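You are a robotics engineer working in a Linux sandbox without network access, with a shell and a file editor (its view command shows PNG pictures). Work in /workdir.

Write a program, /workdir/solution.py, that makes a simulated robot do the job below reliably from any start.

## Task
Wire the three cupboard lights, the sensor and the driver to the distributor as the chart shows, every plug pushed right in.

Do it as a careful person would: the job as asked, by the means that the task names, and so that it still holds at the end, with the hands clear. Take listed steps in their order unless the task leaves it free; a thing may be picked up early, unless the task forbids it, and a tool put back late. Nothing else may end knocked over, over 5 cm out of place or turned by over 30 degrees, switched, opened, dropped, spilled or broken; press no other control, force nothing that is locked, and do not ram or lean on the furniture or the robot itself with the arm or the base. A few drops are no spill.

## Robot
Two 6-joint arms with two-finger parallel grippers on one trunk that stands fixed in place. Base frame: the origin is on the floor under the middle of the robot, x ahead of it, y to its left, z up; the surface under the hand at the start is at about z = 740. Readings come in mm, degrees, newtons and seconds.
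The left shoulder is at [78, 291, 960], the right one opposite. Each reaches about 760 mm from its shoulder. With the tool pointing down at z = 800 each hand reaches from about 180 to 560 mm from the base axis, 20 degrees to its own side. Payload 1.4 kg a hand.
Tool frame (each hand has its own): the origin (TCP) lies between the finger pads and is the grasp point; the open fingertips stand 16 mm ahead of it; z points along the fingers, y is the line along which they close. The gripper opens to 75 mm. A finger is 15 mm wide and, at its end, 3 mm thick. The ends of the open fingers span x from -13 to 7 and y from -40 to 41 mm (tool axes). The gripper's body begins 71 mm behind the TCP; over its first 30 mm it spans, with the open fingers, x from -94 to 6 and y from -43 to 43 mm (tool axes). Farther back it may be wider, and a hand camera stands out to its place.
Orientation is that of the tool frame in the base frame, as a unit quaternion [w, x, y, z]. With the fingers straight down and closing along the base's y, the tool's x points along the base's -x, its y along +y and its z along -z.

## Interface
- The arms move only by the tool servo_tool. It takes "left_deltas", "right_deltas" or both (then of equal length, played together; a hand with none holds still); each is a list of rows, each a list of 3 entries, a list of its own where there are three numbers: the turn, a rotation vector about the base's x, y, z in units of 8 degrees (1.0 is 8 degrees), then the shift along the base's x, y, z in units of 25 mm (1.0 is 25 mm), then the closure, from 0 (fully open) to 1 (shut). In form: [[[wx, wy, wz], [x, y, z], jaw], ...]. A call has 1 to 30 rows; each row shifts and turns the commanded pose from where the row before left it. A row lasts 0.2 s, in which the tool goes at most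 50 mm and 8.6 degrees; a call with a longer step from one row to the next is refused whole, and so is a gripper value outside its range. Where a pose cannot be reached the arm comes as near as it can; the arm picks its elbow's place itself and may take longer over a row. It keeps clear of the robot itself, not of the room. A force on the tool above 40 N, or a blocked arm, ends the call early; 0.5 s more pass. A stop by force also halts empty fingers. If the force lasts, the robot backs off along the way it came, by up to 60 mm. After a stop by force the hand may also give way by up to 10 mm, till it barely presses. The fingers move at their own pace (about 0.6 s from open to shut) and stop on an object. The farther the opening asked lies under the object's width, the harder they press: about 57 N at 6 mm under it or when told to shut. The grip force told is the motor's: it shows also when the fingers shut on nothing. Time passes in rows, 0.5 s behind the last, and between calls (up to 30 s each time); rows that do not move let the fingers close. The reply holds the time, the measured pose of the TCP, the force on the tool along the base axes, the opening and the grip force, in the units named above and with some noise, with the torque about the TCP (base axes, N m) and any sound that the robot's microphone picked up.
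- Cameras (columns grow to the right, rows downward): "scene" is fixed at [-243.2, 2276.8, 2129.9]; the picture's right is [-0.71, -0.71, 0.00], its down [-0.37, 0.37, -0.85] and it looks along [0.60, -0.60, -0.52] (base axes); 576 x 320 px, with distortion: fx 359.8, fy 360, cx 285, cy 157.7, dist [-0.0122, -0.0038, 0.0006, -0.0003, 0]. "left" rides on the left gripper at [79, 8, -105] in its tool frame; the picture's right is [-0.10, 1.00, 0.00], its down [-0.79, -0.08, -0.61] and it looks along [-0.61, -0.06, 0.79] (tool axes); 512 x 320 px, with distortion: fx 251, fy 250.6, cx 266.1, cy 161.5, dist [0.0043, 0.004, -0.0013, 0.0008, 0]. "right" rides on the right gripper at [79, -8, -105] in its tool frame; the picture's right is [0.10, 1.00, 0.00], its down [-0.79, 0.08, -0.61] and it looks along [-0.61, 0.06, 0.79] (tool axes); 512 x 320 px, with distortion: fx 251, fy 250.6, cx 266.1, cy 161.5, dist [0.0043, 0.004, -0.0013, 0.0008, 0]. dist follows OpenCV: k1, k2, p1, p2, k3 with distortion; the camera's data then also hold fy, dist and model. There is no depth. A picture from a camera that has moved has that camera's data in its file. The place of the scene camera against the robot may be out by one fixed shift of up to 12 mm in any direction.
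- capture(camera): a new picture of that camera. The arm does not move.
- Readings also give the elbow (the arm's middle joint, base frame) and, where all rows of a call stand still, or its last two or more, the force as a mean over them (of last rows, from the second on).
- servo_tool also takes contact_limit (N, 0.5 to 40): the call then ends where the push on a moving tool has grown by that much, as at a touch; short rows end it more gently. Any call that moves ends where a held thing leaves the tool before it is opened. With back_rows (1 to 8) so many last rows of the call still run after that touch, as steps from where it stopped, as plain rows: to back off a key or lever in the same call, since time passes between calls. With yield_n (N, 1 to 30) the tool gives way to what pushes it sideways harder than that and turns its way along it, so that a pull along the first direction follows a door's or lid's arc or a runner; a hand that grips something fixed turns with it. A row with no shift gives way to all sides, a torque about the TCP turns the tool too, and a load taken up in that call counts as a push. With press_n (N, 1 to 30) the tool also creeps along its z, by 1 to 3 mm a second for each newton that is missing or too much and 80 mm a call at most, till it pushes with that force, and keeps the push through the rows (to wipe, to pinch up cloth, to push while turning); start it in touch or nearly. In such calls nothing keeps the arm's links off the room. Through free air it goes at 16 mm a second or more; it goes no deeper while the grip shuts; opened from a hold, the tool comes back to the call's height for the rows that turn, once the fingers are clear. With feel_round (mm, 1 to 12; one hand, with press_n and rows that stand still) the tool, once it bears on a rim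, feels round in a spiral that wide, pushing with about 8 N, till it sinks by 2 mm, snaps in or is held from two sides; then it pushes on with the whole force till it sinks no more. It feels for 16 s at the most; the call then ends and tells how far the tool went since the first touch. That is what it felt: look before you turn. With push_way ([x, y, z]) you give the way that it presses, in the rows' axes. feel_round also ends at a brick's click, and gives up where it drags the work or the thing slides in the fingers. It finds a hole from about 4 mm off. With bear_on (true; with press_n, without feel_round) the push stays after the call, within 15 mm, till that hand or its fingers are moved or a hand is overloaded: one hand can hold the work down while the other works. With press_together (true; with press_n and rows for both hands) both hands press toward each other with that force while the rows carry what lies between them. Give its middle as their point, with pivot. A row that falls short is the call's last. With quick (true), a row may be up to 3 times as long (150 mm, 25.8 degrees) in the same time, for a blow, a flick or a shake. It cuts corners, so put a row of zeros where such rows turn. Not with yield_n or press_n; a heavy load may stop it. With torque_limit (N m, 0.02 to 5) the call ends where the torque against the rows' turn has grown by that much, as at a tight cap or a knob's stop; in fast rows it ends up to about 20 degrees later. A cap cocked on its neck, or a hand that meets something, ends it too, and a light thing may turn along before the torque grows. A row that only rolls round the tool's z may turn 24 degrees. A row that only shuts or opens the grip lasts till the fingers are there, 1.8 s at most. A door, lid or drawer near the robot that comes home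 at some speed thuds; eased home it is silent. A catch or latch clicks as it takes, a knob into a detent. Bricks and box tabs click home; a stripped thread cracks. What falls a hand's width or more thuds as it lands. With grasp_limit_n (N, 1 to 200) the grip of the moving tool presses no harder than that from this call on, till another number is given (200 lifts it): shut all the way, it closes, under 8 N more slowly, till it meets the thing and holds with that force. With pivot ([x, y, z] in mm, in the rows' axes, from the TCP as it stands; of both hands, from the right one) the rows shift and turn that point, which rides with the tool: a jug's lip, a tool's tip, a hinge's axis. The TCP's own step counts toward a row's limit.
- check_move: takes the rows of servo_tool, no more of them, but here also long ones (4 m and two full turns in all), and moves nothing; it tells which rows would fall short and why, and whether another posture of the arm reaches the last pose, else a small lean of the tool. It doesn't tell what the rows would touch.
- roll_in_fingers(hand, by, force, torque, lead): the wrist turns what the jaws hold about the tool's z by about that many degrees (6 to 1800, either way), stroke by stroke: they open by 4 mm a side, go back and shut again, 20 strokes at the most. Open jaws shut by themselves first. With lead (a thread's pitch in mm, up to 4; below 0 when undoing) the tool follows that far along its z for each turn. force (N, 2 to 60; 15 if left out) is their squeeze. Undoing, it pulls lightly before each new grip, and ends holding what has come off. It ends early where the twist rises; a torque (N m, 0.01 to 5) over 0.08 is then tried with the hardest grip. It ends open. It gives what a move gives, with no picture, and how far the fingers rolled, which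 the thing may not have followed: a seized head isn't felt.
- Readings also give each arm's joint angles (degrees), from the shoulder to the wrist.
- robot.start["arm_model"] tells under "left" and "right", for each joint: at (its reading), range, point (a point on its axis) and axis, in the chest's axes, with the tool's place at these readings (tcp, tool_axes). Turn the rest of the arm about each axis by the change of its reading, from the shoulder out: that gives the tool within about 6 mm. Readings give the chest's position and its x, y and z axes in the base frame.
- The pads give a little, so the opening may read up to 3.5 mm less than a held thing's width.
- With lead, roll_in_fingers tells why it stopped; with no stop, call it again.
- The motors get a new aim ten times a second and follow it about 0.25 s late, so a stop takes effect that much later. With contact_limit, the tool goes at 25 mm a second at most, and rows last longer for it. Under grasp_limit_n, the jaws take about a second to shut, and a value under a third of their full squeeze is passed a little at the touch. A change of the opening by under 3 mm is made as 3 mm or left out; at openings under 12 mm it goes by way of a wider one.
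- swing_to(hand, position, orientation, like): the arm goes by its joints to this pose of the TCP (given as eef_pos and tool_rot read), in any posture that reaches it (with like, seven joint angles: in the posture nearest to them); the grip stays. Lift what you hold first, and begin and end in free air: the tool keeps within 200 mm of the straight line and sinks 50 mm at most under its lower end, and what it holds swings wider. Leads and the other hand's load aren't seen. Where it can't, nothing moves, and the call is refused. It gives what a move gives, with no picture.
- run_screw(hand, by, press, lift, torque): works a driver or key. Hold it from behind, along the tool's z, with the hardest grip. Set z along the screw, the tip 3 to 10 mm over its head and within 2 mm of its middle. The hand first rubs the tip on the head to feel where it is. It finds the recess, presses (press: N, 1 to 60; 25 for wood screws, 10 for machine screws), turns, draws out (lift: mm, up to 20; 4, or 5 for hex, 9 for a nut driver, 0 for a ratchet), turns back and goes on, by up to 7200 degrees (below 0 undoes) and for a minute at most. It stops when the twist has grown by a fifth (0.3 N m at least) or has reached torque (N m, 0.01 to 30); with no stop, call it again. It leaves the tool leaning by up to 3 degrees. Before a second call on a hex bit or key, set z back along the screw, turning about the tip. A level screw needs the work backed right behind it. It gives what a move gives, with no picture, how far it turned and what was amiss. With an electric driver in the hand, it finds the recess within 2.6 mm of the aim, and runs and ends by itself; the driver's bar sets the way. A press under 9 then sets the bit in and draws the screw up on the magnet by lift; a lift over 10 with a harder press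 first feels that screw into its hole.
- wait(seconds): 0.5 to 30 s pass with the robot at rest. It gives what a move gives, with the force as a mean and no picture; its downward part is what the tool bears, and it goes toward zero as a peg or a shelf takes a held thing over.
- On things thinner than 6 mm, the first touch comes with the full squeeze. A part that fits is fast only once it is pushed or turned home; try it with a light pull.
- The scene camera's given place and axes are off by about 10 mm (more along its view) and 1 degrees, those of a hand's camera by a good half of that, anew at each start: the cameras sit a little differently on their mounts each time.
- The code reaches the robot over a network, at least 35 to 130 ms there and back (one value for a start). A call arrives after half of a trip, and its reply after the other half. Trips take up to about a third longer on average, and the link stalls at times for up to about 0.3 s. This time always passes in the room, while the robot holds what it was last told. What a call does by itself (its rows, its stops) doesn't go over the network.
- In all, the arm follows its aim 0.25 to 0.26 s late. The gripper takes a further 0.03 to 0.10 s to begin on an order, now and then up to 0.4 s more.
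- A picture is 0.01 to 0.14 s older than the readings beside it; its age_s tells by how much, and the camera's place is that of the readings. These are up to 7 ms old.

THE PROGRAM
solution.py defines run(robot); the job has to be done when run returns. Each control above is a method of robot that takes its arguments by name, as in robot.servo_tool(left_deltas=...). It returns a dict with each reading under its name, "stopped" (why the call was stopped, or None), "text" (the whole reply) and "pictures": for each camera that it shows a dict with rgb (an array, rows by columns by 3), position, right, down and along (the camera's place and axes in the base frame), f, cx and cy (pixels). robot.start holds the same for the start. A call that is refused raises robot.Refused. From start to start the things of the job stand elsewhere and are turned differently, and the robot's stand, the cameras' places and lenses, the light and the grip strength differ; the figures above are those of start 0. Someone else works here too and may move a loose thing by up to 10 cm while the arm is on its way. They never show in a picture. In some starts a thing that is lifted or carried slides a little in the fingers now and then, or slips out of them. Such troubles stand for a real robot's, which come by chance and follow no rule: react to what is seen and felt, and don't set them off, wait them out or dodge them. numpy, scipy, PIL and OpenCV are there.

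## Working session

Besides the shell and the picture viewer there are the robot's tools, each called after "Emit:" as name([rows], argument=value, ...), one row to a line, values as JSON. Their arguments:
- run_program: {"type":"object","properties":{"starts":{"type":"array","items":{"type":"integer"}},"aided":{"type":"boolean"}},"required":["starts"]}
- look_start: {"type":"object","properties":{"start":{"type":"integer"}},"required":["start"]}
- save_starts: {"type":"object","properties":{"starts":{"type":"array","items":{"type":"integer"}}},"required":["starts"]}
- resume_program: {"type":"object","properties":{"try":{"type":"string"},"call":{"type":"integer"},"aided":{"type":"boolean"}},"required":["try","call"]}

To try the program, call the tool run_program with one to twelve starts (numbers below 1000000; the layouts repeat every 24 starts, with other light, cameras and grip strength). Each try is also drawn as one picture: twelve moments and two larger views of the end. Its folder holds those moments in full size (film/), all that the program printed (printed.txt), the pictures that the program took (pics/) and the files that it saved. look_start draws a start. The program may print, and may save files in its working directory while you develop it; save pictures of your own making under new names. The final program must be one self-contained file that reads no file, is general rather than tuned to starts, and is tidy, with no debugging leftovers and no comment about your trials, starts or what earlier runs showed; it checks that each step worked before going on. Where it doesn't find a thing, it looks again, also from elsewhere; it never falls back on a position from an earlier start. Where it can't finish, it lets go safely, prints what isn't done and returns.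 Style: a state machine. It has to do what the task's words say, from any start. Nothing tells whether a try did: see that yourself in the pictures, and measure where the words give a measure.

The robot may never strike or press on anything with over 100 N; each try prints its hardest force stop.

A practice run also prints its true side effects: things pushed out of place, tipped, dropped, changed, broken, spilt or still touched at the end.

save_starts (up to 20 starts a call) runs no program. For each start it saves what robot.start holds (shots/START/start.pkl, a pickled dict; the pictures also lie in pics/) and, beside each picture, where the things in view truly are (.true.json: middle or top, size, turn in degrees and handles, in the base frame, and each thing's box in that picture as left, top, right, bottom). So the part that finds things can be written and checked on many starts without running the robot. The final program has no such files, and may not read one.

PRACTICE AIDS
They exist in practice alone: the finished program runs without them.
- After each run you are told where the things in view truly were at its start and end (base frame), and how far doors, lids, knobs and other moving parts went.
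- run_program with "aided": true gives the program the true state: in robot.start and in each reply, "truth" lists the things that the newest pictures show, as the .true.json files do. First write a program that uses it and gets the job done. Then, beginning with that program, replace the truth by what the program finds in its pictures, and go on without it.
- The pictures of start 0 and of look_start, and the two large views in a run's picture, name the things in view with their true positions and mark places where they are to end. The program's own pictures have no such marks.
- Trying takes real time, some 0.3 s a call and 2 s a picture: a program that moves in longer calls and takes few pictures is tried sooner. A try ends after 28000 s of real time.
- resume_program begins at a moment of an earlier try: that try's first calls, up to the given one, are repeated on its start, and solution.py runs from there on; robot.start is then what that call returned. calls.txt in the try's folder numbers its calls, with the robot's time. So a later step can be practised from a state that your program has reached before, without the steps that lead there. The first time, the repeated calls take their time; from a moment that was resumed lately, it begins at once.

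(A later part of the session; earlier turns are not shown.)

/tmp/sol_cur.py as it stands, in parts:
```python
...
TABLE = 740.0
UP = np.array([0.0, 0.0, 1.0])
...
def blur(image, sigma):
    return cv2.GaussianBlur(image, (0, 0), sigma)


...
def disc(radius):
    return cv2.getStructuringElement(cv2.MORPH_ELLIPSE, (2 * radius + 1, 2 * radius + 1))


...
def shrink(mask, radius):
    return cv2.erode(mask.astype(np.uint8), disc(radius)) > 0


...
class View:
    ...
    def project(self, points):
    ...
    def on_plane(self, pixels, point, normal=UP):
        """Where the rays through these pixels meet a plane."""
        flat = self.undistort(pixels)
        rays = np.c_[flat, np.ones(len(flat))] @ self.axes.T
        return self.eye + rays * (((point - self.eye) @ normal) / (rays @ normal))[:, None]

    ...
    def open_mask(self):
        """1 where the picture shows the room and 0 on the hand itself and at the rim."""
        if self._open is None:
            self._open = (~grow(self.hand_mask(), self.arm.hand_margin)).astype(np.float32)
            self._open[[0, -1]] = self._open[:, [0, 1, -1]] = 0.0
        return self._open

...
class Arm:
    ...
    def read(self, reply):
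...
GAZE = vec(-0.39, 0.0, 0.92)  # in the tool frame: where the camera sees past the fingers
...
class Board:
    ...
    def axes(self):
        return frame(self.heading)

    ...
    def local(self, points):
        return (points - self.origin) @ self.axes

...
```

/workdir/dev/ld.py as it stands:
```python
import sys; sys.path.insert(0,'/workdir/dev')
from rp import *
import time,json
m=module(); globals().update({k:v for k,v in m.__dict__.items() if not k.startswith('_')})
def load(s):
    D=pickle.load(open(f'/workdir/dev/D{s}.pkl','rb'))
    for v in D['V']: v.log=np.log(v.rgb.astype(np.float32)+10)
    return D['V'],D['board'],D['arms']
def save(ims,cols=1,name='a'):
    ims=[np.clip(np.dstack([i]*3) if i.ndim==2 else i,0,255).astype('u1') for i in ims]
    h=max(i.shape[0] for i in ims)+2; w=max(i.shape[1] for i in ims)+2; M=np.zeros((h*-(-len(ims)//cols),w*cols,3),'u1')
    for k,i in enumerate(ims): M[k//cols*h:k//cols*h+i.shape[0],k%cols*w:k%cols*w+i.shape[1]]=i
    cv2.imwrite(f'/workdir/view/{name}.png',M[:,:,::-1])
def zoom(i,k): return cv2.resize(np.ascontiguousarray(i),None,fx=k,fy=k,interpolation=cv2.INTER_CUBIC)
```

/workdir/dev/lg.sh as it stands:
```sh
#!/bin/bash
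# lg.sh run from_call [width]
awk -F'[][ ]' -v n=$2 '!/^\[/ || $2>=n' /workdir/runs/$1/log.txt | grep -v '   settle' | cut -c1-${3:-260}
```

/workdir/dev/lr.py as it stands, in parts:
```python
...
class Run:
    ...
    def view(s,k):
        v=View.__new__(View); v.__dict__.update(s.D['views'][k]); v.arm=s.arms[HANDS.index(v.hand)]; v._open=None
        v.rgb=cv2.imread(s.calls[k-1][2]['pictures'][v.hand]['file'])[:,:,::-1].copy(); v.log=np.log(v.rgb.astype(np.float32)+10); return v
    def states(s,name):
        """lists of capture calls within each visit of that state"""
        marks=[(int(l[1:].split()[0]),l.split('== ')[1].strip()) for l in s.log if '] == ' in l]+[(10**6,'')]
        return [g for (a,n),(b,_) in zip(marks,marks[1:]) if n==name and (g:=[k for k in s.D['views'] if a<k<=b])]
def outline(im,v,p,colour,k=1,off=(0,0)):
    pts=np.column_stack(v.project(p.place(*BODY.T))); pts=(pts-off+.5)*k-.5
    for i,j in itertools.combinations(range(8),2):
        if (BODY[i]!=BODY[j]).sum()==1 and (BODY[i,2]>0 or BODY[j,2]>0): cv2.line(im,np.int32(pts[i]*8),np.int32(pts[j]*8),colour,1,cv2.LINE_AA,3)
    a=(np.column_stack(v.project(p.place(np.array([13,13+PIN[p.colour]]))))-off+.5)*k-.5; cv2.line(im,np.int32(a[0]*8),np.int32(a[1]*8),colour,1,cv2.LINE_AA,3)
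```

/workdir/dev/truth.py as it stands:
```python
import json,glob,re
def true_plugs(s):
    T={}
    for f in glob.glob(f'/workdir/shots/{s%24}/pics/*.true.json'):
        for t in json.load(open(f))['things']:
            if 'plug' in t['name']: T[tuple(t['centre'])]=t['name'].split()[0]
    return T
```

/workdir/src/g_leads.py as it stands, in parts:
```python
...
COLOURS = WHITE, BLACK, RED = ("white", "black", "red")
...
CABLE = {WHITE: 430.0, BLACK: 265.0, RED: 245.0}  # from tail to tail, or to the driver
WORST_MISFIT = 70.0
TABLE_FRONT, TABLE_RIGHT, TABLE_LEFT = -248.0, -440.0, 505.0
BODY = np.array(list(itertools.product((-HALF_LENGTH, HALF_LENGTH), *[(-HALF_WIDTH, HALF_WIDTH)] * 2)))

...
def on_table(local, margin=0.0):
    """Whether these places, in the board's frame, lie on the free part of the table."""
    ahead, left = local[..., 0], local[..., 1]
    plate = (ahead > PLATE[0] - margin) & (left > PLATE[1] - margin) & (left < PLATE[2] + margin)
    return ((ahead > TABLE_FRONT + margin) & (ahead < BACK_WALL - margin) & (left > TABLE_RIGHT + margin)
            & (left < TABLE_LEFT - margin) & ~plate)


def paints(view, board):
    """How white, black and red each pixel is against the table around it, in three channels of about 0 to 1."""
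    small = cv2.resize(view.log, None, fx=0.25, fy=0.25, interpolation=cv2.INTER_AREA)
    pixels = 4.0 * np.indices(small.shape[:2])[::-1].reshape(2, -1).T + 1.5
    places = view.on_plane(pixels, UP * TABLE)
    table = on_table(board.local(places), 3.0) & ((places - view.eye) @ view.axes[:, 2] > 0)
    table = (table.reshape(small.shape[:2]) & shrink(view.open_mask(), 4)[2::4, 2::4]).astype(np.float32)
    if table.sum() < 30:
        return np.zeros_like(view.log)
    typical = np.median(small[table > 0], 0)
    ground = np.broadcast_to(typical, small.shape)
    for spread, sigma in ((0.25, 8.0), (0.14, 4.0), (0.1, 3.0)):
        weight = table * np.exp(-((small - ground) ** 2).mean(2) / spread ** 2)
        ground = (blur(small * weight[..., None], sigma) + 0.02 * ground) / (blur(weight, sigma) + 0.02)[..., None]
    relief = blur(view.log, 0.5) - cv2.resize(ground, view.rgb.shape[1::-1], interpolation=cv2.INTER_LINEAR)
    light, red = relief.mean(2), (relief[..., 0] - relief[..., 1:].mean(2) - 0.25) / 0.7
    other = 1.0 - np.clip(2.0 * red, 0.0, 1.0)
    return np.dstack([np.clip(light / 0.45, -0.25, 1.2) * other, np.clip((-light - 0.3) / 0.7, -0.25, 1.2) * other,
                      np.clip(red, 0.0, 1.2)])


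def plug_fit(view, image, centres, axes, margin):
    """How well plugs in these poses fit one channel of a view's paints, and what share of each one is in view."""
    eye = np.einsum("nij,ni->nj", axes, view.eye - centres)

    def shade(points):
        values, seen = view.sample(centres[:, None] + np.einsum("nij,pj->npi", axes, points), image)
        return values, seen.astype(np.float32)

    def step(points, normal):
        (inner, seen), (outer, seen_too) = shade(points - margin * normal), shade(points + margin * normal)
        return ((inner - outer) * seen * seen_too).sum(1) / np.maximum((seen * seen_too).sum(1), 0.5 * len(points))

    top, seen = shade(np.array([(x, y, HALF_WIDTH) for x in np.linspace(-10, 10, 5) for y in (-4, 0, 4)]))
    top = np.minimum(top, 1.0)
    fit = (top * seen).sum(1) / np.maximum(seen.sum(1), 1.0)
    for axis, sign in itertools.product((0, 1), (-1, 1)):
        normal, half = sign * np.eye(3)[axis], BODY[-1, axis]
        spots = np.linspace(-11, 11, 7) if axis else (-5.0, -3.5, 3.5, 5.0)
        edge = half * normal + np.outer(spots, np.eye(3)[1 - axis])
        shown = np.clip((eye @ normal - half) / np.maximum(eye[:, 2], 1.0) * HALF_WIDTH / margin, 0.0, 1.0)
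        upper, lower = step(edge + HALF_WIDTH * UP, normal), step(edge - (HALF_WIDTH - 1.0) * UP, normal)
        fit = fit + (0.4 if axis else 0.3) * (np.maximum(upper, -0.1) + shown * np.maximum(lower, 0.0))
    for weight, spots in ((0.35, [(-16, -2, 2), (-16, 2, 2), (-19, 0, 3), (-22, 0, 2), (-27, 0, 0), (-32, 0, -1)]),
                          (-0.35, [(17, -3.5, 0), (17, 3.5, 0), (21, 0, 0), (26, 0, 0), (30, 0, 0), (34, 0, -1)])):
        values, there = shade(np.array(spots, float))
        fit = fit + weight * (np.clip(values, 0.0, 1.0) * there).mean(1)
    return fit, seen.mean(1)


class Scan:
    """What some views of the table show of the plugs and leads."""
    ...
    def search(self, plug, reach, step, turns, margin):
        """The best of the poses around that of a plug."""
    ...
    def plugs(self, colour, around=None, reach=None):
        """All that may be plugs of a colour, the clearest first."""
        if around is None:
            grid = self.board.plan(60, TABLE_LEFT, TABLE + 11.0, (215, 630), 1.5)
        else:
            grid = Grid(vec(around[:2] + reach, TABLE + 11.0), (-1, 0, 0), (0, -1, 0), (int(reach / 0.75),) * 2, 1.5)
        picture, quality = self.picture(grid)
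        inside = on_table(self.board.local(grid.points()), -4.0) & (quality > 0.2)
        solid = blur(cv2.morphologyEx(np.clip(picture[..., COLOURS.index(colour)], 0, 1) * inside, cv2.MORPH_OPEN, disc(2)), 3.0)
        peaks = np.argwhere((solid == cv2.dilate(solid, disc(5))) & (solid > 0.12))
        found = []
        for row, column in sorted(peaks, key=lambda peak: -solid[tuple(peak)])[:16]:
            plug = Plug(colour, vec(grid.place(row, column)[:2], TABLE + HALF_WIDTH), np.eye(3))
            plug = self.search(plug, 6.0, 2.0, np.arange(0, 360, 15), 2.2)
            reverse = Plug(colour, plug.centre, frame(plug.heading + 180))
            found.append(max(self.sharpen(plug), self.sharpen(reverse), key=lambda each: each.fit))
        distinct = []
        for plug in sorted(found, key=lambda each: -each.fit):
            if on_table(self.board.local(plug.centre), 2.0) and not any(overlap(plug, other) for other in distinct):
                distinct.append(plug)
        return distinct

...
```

View /workdir/view/a.png

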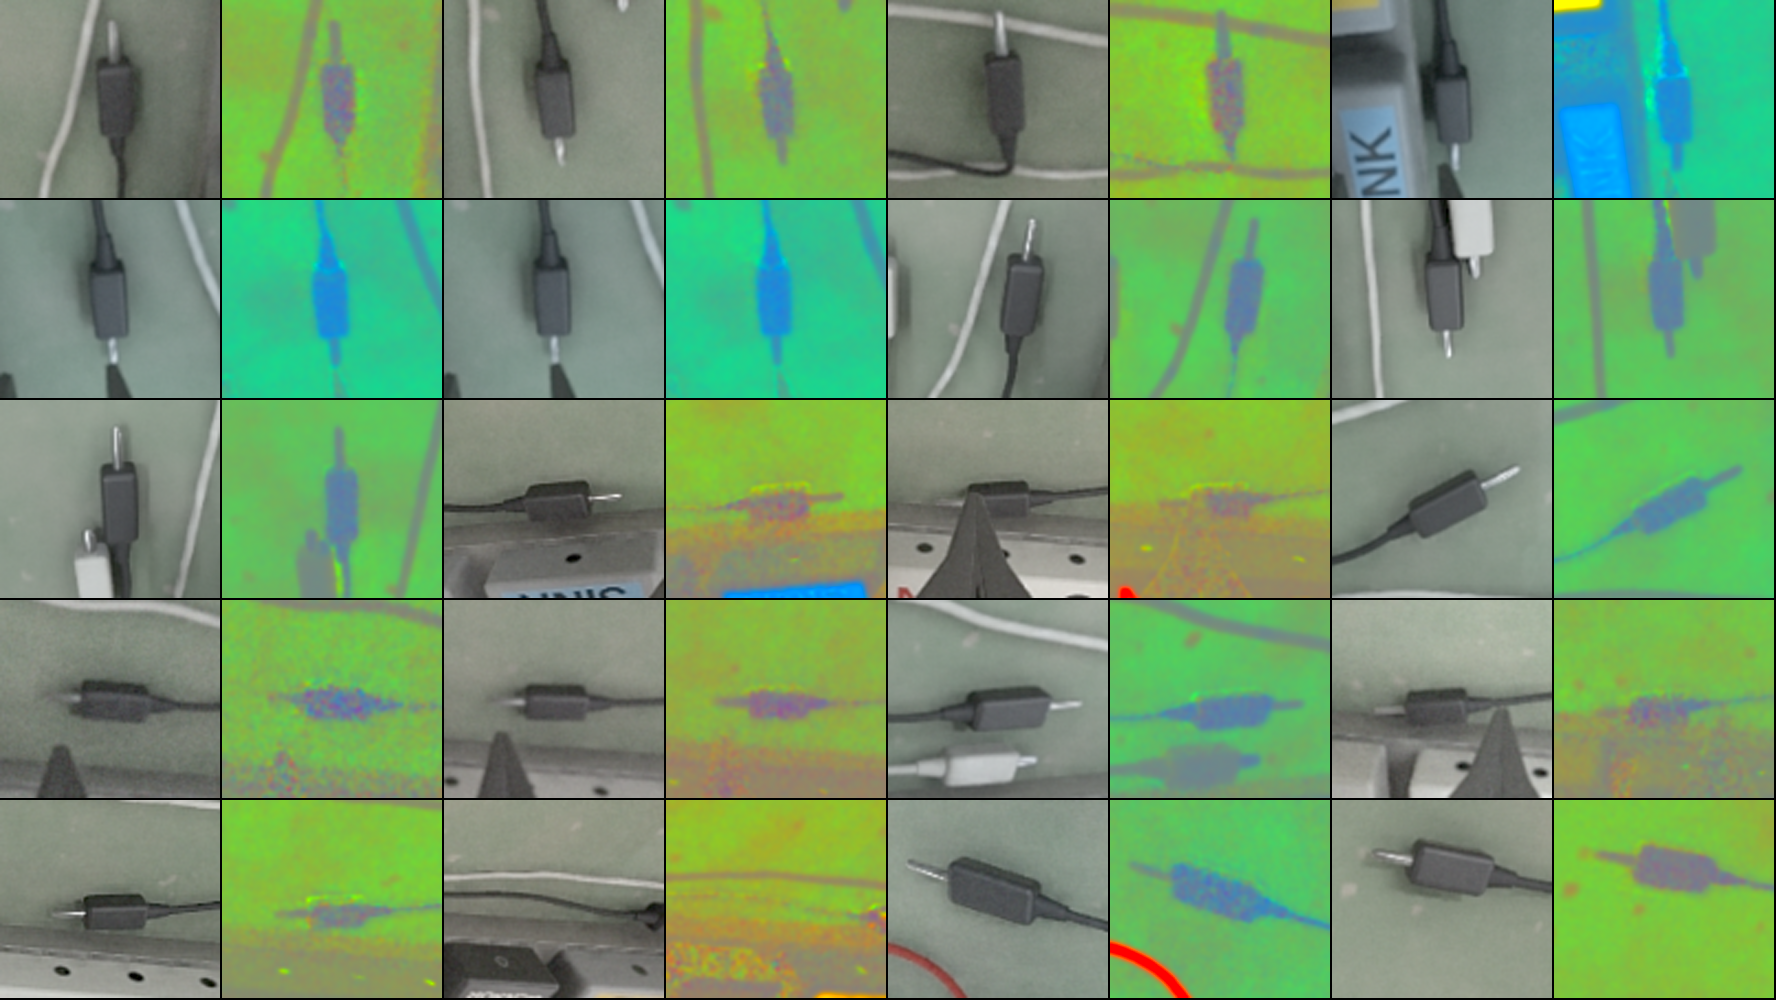

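```bash
cd /workdir && python3 - <<'EOF'
s=open('src/g_leads.py').read()
a=s.index('def paints('); b=s.index('def plug_fit(')
s=s[:a]+'''def paints(view, board):
    """How white, black and red each pixel is against the table around it, in three channels of about 0 to 1.

    A shadow is as green as the table, which tells it from a black plug.
    """
    colour = np.log(blur(view.rgb.astype(np.float32), 0.6) + 3.0)
    small = cv2.resize(colour, None, fx=0.25, fy=0.25, interpolation=cv2.INTER_AREA)
    pixels = 4.0 * np.indices(small.shape[:2])[::-1].reshape(2, -1).T + 1.5
    places = view.on_plane(pixels, UP * TABLE)
    free, inner = [(on_table(board.local(places), margin) & ((places - view.eye) @ view.axes[:, 2] > 0))
                   .reshape(small.shape[:2]).astype(np.float32) for margin in (0.0, 3.0)]
    table = inner * shrink(view.open_mask(), 4)[2::4, 2::4]
    if table.sum() < 30:
        return np.zeros_like(colour)
    ground = np.broadcast_to(np.median(small[table > 0], 0), small.shape)
    for spread, sigma in ((0.3, 8.0), (0.16, 4.0), (0.12, 3.0)):
        weight = table * np.exp(-((small - ground) ** 2).mean(2) / spread ** 2 - (((small - ground) @ GREEN) / 0.1) ** 2)
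        ground = (blur(small * weight[..., None], sigma) + 0.02 * ground) / (blur(weight, sigma) + 0.02)[..., None]
    ground, free = [cv2.resize(image, view.rgb.shape[1::-1], interpolation=cv2.INTER_LINEAR) for image in (ground, free)]
    relief = colour - ground
    light, red = relief.mean(2), np.clip((relief[..., 0] - relief[..., 1:].mean(2) - 0.3) / 0.7, 0.0, 1.0)
    grey = np.clip(-blur(relief @ GREEN, 0.6) / 0.17, -0.2, 1.1) * np.clip(1.0 - 3.0 * red, 0.0, 1.0)
    dark = np.clip((-light - 0.1) / 0.3, 0.0, 1.0)
    white = (1.0 - dark) * (0.4 * grey + 0.6 * np.clip(light / 0.45, -0.2, 1.1) * (red < 0.2))
    black = 0.75 * grey * dark + 0.3 * np.clip((-light - 0.3) / 0.6, 0.0, 1.0) * (red < 0.2)
    return np.dstack([white, black, red]) * (0.4 + 0.6 * free[..., None])


'''+s[b:]
s=s.replace("WORST_MISFIT = 70.0\n","WORST_MISFIT = 70.0\nGREEN = np.float32([-0.2, 1.0, -0.8])\n")
s=s.replace("cv2.MORPH_OPEN, disc(2)), 3.0)","cv2.MORPH_OPEN, disc(2)), 4.0)")
s=s.replace("plug = self.search(plug, 6.0, 2.0, np.arange(0, 360, 15), 2.2)","plug = self.search(plug, 7.5, 2.5, np.arange(0, 360, 15), 2.4)")
open('src/g_leads.py','w').write(s)
EOF
python3 dev/t1.py; cat > dev/t6.py <<'EOF'
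exec(open('/workdir/dev/lr.py').read())
out=[]
for n in sys.argv[1:]:
    R=Run(n); b=R.board
    for g in R.states('INSPECT')[:16]:
        v=R.view(g[0]); c=v.on_plane(np.column_stack(v.project((v.eye+205*v.tool@GAZE)[None])),UP*746.5)[0]; S=Scan([v],b)
        P=sorted([p for col in COLOURS for p in S.plugs(col,c,45)],key=lambda p:-p.fit)
        u,w=v.project(c); u=int(np.clip(u,45,467)); w=int(np.clip(w,45,275)); im=zoom(255*(v.rgb[w-45:w+45,u-45:u+45]/255)**.7,2.2).clip(0,255).astype('u1')
        for p in P:
            if p.fit>.9: outline(im,v,p,(0,255,0) if p.fit>1.3 else (255,200,0),2.2,(u-45,w-45))
        cv2.putText(im,f'{g[0]} '+' '.join(f'{p.fit:.1f}' for p in P[:3]),(2,12),0,.45,(255,255,0)); out.append(im)
save(out,9,'b')
EOF
python3 dev/t6.py 015_start33 015_start24 015_start29
```

```text
2 white 2.42 2.41 2.38 2.31 2.04 2.00 | 1.24 1.14 1.02  black 1.68 1.02 |   red 1.92 | 0.68  
    t 0.19 2.8 9 res [3.03 3.17] [1.08 1.03]
4 white 2.37 2.30 2.19 2.03 1.82 1.75 | 1.25 1.16 1.14  black 1.76 1.62 |   red 1.99 | 0.61  
    t 0.21 3.3 9 res [1.15 0.93] [0.63 0.4 ]
5 white 2.33 2.30 2.27 2.27 2.22 2.19 | 1.20 1.19 0.88  black 1.73 1.59 |   red 2.25 | 0.58  
    t 0.2 2.5 9 res [1.73 1.58] [0.91 0.66]
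8 white 2.21 2.07 2.03 1.33 |   black 1.59 0.57 | 0.32  red 2.07 | 0.64  
    t 0.1 1.8 5 res [0.63 0.7 ] [0.43 0.37]
9 white 2.21 2.20 2.18 2.14 2.08 2.08 | 1.16 1.08 0.91  black 1.71 1.48 |   red 1.86 |   
    t 0.17 3.0 9 res [1.02 0.55] [0.62 0.3 ]
13 white 2.34 2.30 2.16 2.16 2.02 1.40 | 1.30 1.06 0.66  black 1.65 1.56 |   red 2.13 | 0.67  
    t 0.23 3.0 9 res [0.9  0.77] [0.62 0.4 ]
14 white 2.28 2.20 2.14 2.14 1.89 1.64 | 1.18 1.07 1.01  black 1.68 1.17 |   red 2.04 |   
    t 0.19 2.8 8 res [6.16 6.72] [2.09 2.29]
20 white 2.37 2.12 1.24 0.87 |   black 1.40 1.05 | 0.47  red 2.06 | 0.60 0.57  
    t 0.09 1.9 6 res [3.94 3.64] [2.26 1.82]
0 white 2.30 2.27 2.24 2.16 2.04 1.95 | 1.24 1.05 0.91  black 1.42 1.27 | 0.54 0.53  red 2.15 |   
    t 0.2 3.3 9 res [2.34 1.26] [1.24 0.61]
```

View /workdir/view/b.png

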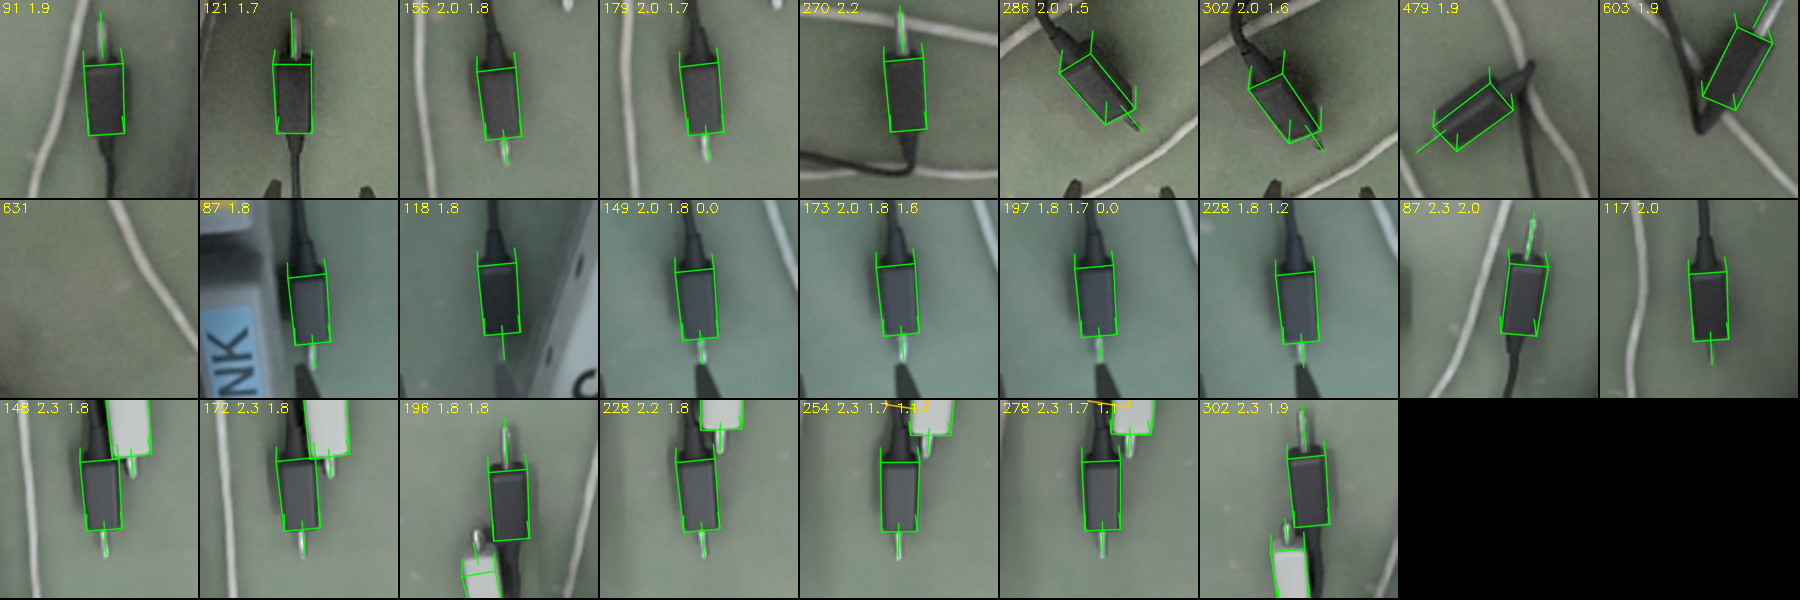

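```bash
cd /workdir && for r in 24 29; do dev/lg.sh 015_start$r 60 190 | grep -v '== \|tips\|digit\|lamp\|\] board\|margin\|scan white\|scan red\|chart' | head -42 | sed 's/array//g; s/False/F/g; s/True/T/g'; echo; done
```

```text
[63 92s] survey [2005, 1584] 129 [ 0.52 -0.5   0.08  1.99 -0.57  0.72  0.31  0.03  1.85  3.87 -0.22 -0.02  0.17  0.45  1.02] [-0.38 -0.21 -0.2   3.86  1.99 -0.13  0.25  0.07  1.76  3.16  0.2
[84 119s] scan black 2 [([-14.0, 288.0], 90, 1.6), ([-13.0, -15.0], -90, 1.6)]
[84 119s] plan black [-13.96 288.49] 90 to 139.0 left cost 4.1 z [-0.   -0.24 -0.97] rev F wedge T roll 0.0 goal (([-73.95, 287.78]), 90)
[87 129s] inspect [(([-10.07,  -5.08,   0.  ]), -8.5, 1.73)]
[87 129s] plan black [ -8.76 278.48] 82 to 139.0 left cost 4.0 z [ 0.03 -0.24 -0.97] rev F wedge T roll 0.0 goal (([-68.76, 277.77]), 82)
[92 137s] down [-0.9   0.29  0.25] [ 1.1 -0.5  1.4]
[93 138s] shut [-1.27  0.59 -0.23] [-0.13  0.17  0.28] 12.0 [-0.6  0.3  0.7]
[115 168s] scan black 2 [([-19.0, -10.0], -74, 1.5), ([-70.0, 288.0], 92, 1.5)]
[115 168s] plan black [-19.29  -9.67] -74 to 80.0 left cost 4.5 z [ 0.67  0.   -0.74] rev F wedge F roll 0.0 goal (([-139.52,    8.9 ]), -74)
[118 178s] inspect [(([-0.61,  0.16,  0.  ]), 0.0, 2.13)]
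[118 178s] plan black [-19.32  -9.04] -74 to 80.0 left cost 4.5 z [ 0.67  0.   -0.74] rev F wedge F roll 0.0 goal (([-139.31,  -10.47]), -74)
[123 187s] down [-0.01 -0.54 -0.42] [-0.6  1.2  1.9]
[124 188s] shut [ 0.04 -0.55 -0.53] [-0.02  0.06 -0.09] 12.0 [ 1.2 -0.2  1.6]
[146 220s] scan black 2 [([-81.0, 283.0], 70, 1.6), ([-137.0, -12.0], -86, 1.5)]
[146 220s] plan black [-80.83 283.25] 70 to 139.0 left cost 0.2 z [ 0.5   0.   -0.87] rev F wedge F roll 0 goal None
[149 228s] inspect [(([-14.63,  -2.27,   0.  ]), 152.5, 1.25)]
[149 228s] plan black [-83.66 268.71] -138 to 139.0 left cost 3.1 z [-0.17  0.   -0.98] rev T wedge F roll 0.0 goal (([-76.16, 209.09]), -103)
[153 235s] down [0.3  1.08 7.81] [-0.2  0.4  8.5]
[153 235s] TROUBLE PICK something lies under the fingers
[170 256s] scan black 2 [([-79.0, 283.0], 70, 1.6), ([-137.0, -15.0], -85, 1.4), ([-14.0, -231.0], -116, 1.2)]
[170 256s] plan black [-79.18 282.51] 70 to 139.0 left cost 0.2 z [ 0.5   0.   -0.87] rev F wedge F roll 0 goal None
[173 263s] inspect [(([-15.29,  -2.52,   0.  ]), 154.0, 1.27)]
[173 263s] plan black [-81.99 267.27] -137 to 139.0 left cost 3.1 z [-0.17  0.   -0.98] rev T wedge F roll 0.0 goal (([-74.  , 208.36]), -102)
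[177 270s] down [0.42 0.29 6.38] [-0.1  1.1  5.8]
[177 270s] TROUBLE PICK something lies under the fingers
[194 292s] scan black 2 [([-136.0, -14.0], -86, 1.6), ([-78.0, 280.0], 68, 1.5)]
[194 292s] plan black [-77.61 280.3 ] 68 to 139.0 left cost 2.0 z [ 0.17  0.   -0.98] rev F wedge F roll 0.0 goal (([-76.9, 220.3]), 68)
[197 299s] inspect [(([-13.84,  -2.28,   0.  ]), 152.5, 1.29)]
[197 299s] plan black [-80.4  266.55] -139 to 139.0 left cost 3.1 z [-0.17  0.   -0.98] rev T wedge F roll 0.0 goal (([-73.25, 206.46]), -104)
[203 308s] down [0.26 0.02 1.06] [ 0.2 -0.4  1.4]
[205 311s] shut [ 0.61 -0.92 -0.92] [ 0.17 -0.17  0.28] 0.0 [-2.5  0.   2.3]
[206 312s] TROUBLE PICK the fingers did not close on the plug alone
[225 343s] scan black 2 [([-78.0, 278.0], 64, 1.6), ([-142.0, -18.0], -93, 1.6)]
[225 343s] plan black [-78.01 277.57] 64 to 139.0 left cost 0.2 z [ 0.5   0.   -0.87] rev F wedge F roll 0 goal None
[228 351s] inspect [(([-6.26, -2.63,  0.  ]), 0.0, 1.42)]
[228 351s] plan black [-78.31 270.78] 64 to 139.0 left cost 0.2 z [ 0.5   0.   -0.87] rev F wedge F roll 0 goal None
[232 357s] down [-0.55  0.03  0.27] [-0.5  0.3  1.2]
[233 359s] shut [-1.19  0.17 -0.62] [-0.23 -0.14  0.29] 11.8 [-0.5 -0.4  1.5]
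[237 365s] offsets [(213.0, ([ 1.5, -0.6])), (80.0, ([ 1.3, -0.4])), (48.0, ([ 1.3, -0.4]))]
[240 370s] probe (0.0, 0.0) T
[241 373s]   fed [15.22  0.05  0.14] [-8.   0.4  5.9]
[242 375s]   push 3.0 [12.12  0.51 -1.44] [-5.7 -0.5  7. ] 

[63 90s] survey [2383, 2042] 141 [ 0.5  -0.87 -0.13 -2.07 -1.41  3.67  0.4   0.08  1.82  3.38 -0.22  0.24 -0.77  1.18  1.54] [-1.32 -1.    0.3   0.81  0.68 -0.83  0.39  0.17  2.19  3.53 -0.0
[84 117s] scan black 2 [([-46.0, 255.0], 100, 1.4), ([-38.0, -45.0], -90, 1.3)]
[84 117s] plan black [-45.94 254.94] 100 to 139.0 left cost 3.7 z [-0.17  0.   -0.98] rev T wedge F roll 0.0 goal (([-87.23, 314.06]), 100)
[87 127s] inspect [(([ 3.45, -6.66,  0.  ]), -11.0, 1.85)]
[87 127s] plan black [-40.04 259.57] 88 to 139.0 left cost 2.7 z [ 0.17  0.   -0.98] rev F wedge F roll 0.0 goal (([-80.9 , 298.69]), 88)
[91 138s] down [-0.22 -0.67  0.37] [ 0.1 -0.8  1.7]
[92 140s] shut [-0.69 -0.28 -0.15] [0.02 0.   0.01] 12.0 [-1.5 -0.9  1.9]
[114 170s] scan black 2 [([-82.0, 296.0], 90, 1.8), ([-46.0, -5.0], -82, 1.5)]
[114 170s] plan black [-45.59  -5.39] -82 to 80.0 left cost 2.2 z [ 0.17  0.   -0.98] rev F wedge F roll 0.0 goal (([-105.15,  -26.68]), -82)
[117 180s] inspect [(([-1.24,  0.94,  0.  ]), 1.0, 2.03)]
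[117 180s] plan black [-44.87  -4.  ] -81 to 80.0 left cost 2.2 z [ 0.17  0.   -0.98] rev F wedge F roll 0.0 goal (([-104.42,  -25.29]), -81)
[122 188s] down [ 0.81 -0.84  0.1 ] [-3.  2.  2.]
[123 189s] shut [-0.19 -0.39 -1.55] [-0.02  0.02 -0.22] 12.2 [-0.7 -0.6  1.9]
[145 219s] scan black 2 [([-81.0, 277.0], 83, 1.8), ([-106.0, -26.0], -85, 1.6)]
[145 219s] plan black [-81.19 276.62] 83 to 139.0 left cost 0.6 z [ 0.37  0.   -0.93] rev F wedge F roll 0 goal None
[148 227s] inspect [(([-23.02,  -5.35,   0.  ]), -173.0, 1.59)]
[148 227s] plan black [-78.18 253.18] -90 to 139.0 left cost 3.3 z [ 0.5   0.   -0.87] rev F wedge F roll 0 goal None
[152 238s] down [0.55 0.74 8.62] [0.2 1.1 7.6]
[152 238s] TROUBLE PICK something lies under the fingers
[169 260s] scan black 2 [([-81.0, 278.0], 83, 1.8), ([-105.0, -26.0], -83, 1.5)]
[169 260s] plan black [-81.24 277.62] 83 to 139.0 left cost 3.3 z [ 0.5   0.   -0.87] rev F wedge F roll 0 goal None
[172 268s] inspect [(([-24.45,  -6.02,   0.  ]), -173.0, 1.62)]
[172 268s] plan black [-77.7  252.69] -90 to 139.0 left cost 3.3 z [ 0.5   0.   -0.87] rev F wedge F roll 0 goal None
[176 279s] down [-0.01 -0.33  6.74] [-1.1 -0.3  5.2]
[176 279s] TROUBLE PICK something lies under the fingers
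[193 301s] scan black 2 [([-104.0, -20.0], -89, 1.6), ([-82.0, 284.0], 88, 1.5)]
[193 301s] plan black [-81.98 283.54] 88 to 139.0 left cost 4.9 z [-0.17  0.   -0.98] rev T wedge F roll 0.0 goal (([-122.4 ,  302.67]), 88)
[196 312s] inspect [(([-7.41, -1.01,  0.  ]), 155.5, 1.49)]
[196 312s] plan black [-81.14 276.11] -117 to 139.0 left cost 3.3 z [-0.17  0.   -0.98] rev T wedge F roll 0.0 goal (([-121.74,  208.57]), -97)
[204 326s] down [0.01 1.21 2.94] [-0.7 -0.8  4.2]
[207 330s] shut [-1.74 -2.54 -1.67] [0.48 0.52 0.3 ] 0.0 [-1.2 -0.3  6. ]
[208 331s] TROUBLE PICK the fingers did not close on the plug alone
[225 352s] scan black 2 [([-94.0, 288.0], 96, 1.9), ([-103.0, -15.0], -94, 1.5)]
[225 352s] plan black [-93.95 288.48] 96 to 139.0 left cost 0.5 z [ 0.5   0.   -0.87] rev F wedge F roll 0 goal None
[228 361s] inspect [(([-24.64,  -2.83,   0.  ]), -5.5, 1.43)]
[228 361s] plan black [-88.25 264.34] 90 to 139.0 left cost 3.4 z [ 0.5   0.   -0.87] rev F wedge F roll 0 goal None
[234 370s] down [-0.85 -3.29  9.33] [-1.5 -0.8  6.8]
[234 370s] TROUBLE PICK something lies under the fingers
[251 391s] scan black 2 [([-93.0, 288.0], 100, 1.8), ([-105.0, -17.0], -94, 1.6)]
[251 391s] plan black [-93.4  287.53] 100 to 139.0 left cost 0.9 z [ 0.37  0.   -0.93] rev F wedge F roll 0 goal None
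[254 400s] inspect [(([-23.75,  -1.03,   0.  ]), -9.5, 1.56)]
[254 400s] plan black [-87.96 264.38] 90 to 139.0 left cost 3.4 z [ 0.5   0.   -0.87] rev F wedge F roll 0 goal None
```

```bash
cd /workdir && wc -l src/*.py dev/*.py
```

```text
   212 src/a_geometry.py
   150 src/b_arm.py
   194 src/c_calibration.py
   163 src/d_motion.py
   145 src/e_board.py
    73 src/f_chart.py
   192 src/g_leads.py
   183 src/h_plans.py
    83 src/i_wiring.py
   346 src/z_job.py
    19 dev/an1.py
     8 dev/an2.py
    14 dev/an3.py
    12 dev/build.py
    13 dev/cache.py
    18 dev/cal1.py
    24 dev/exp2.py
     9 dev/exp3.py
    33 dev/exp4.py
    46 dev/exp5.py
    65 dev/exp6.py
    47 dev/exp6a.py
    39 dev/exp7.py
    30 dev/explib.py
    13 dev/fing.py
    28 dev/geo.py
    22 dev/geo2.py
    70 dev/hooks.py
    41 dev/kin.py
    20 dev/lag.py
    15 dev/lag2.py
    17 dev/lag3.py
    14 dev/ld.py
    21 dev/lr.py
     2 dev/norun.py
    19 dev/ortho.py
    12 dev/ortho2.py
    21 dev/pic.py
    11 dev/reach.py
     8 dev/redo.py
    28 dev/rp.py
    29 dev/sfm.py
    48 dev/sfm2.py
    34 dev/sfm3.py
    24 dev/sfm4.py
    44 dev/sfm5.py
    17 dev/t1.py
     5 dev/t2.py
     6 dev/t3.py
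     7 dev/t4.py
    14 dev/t5.py
    12 dev/t6.py
    19 dev/tips.py
     7 dev/truth.py
    13 dev/up.py
  2759 total
```

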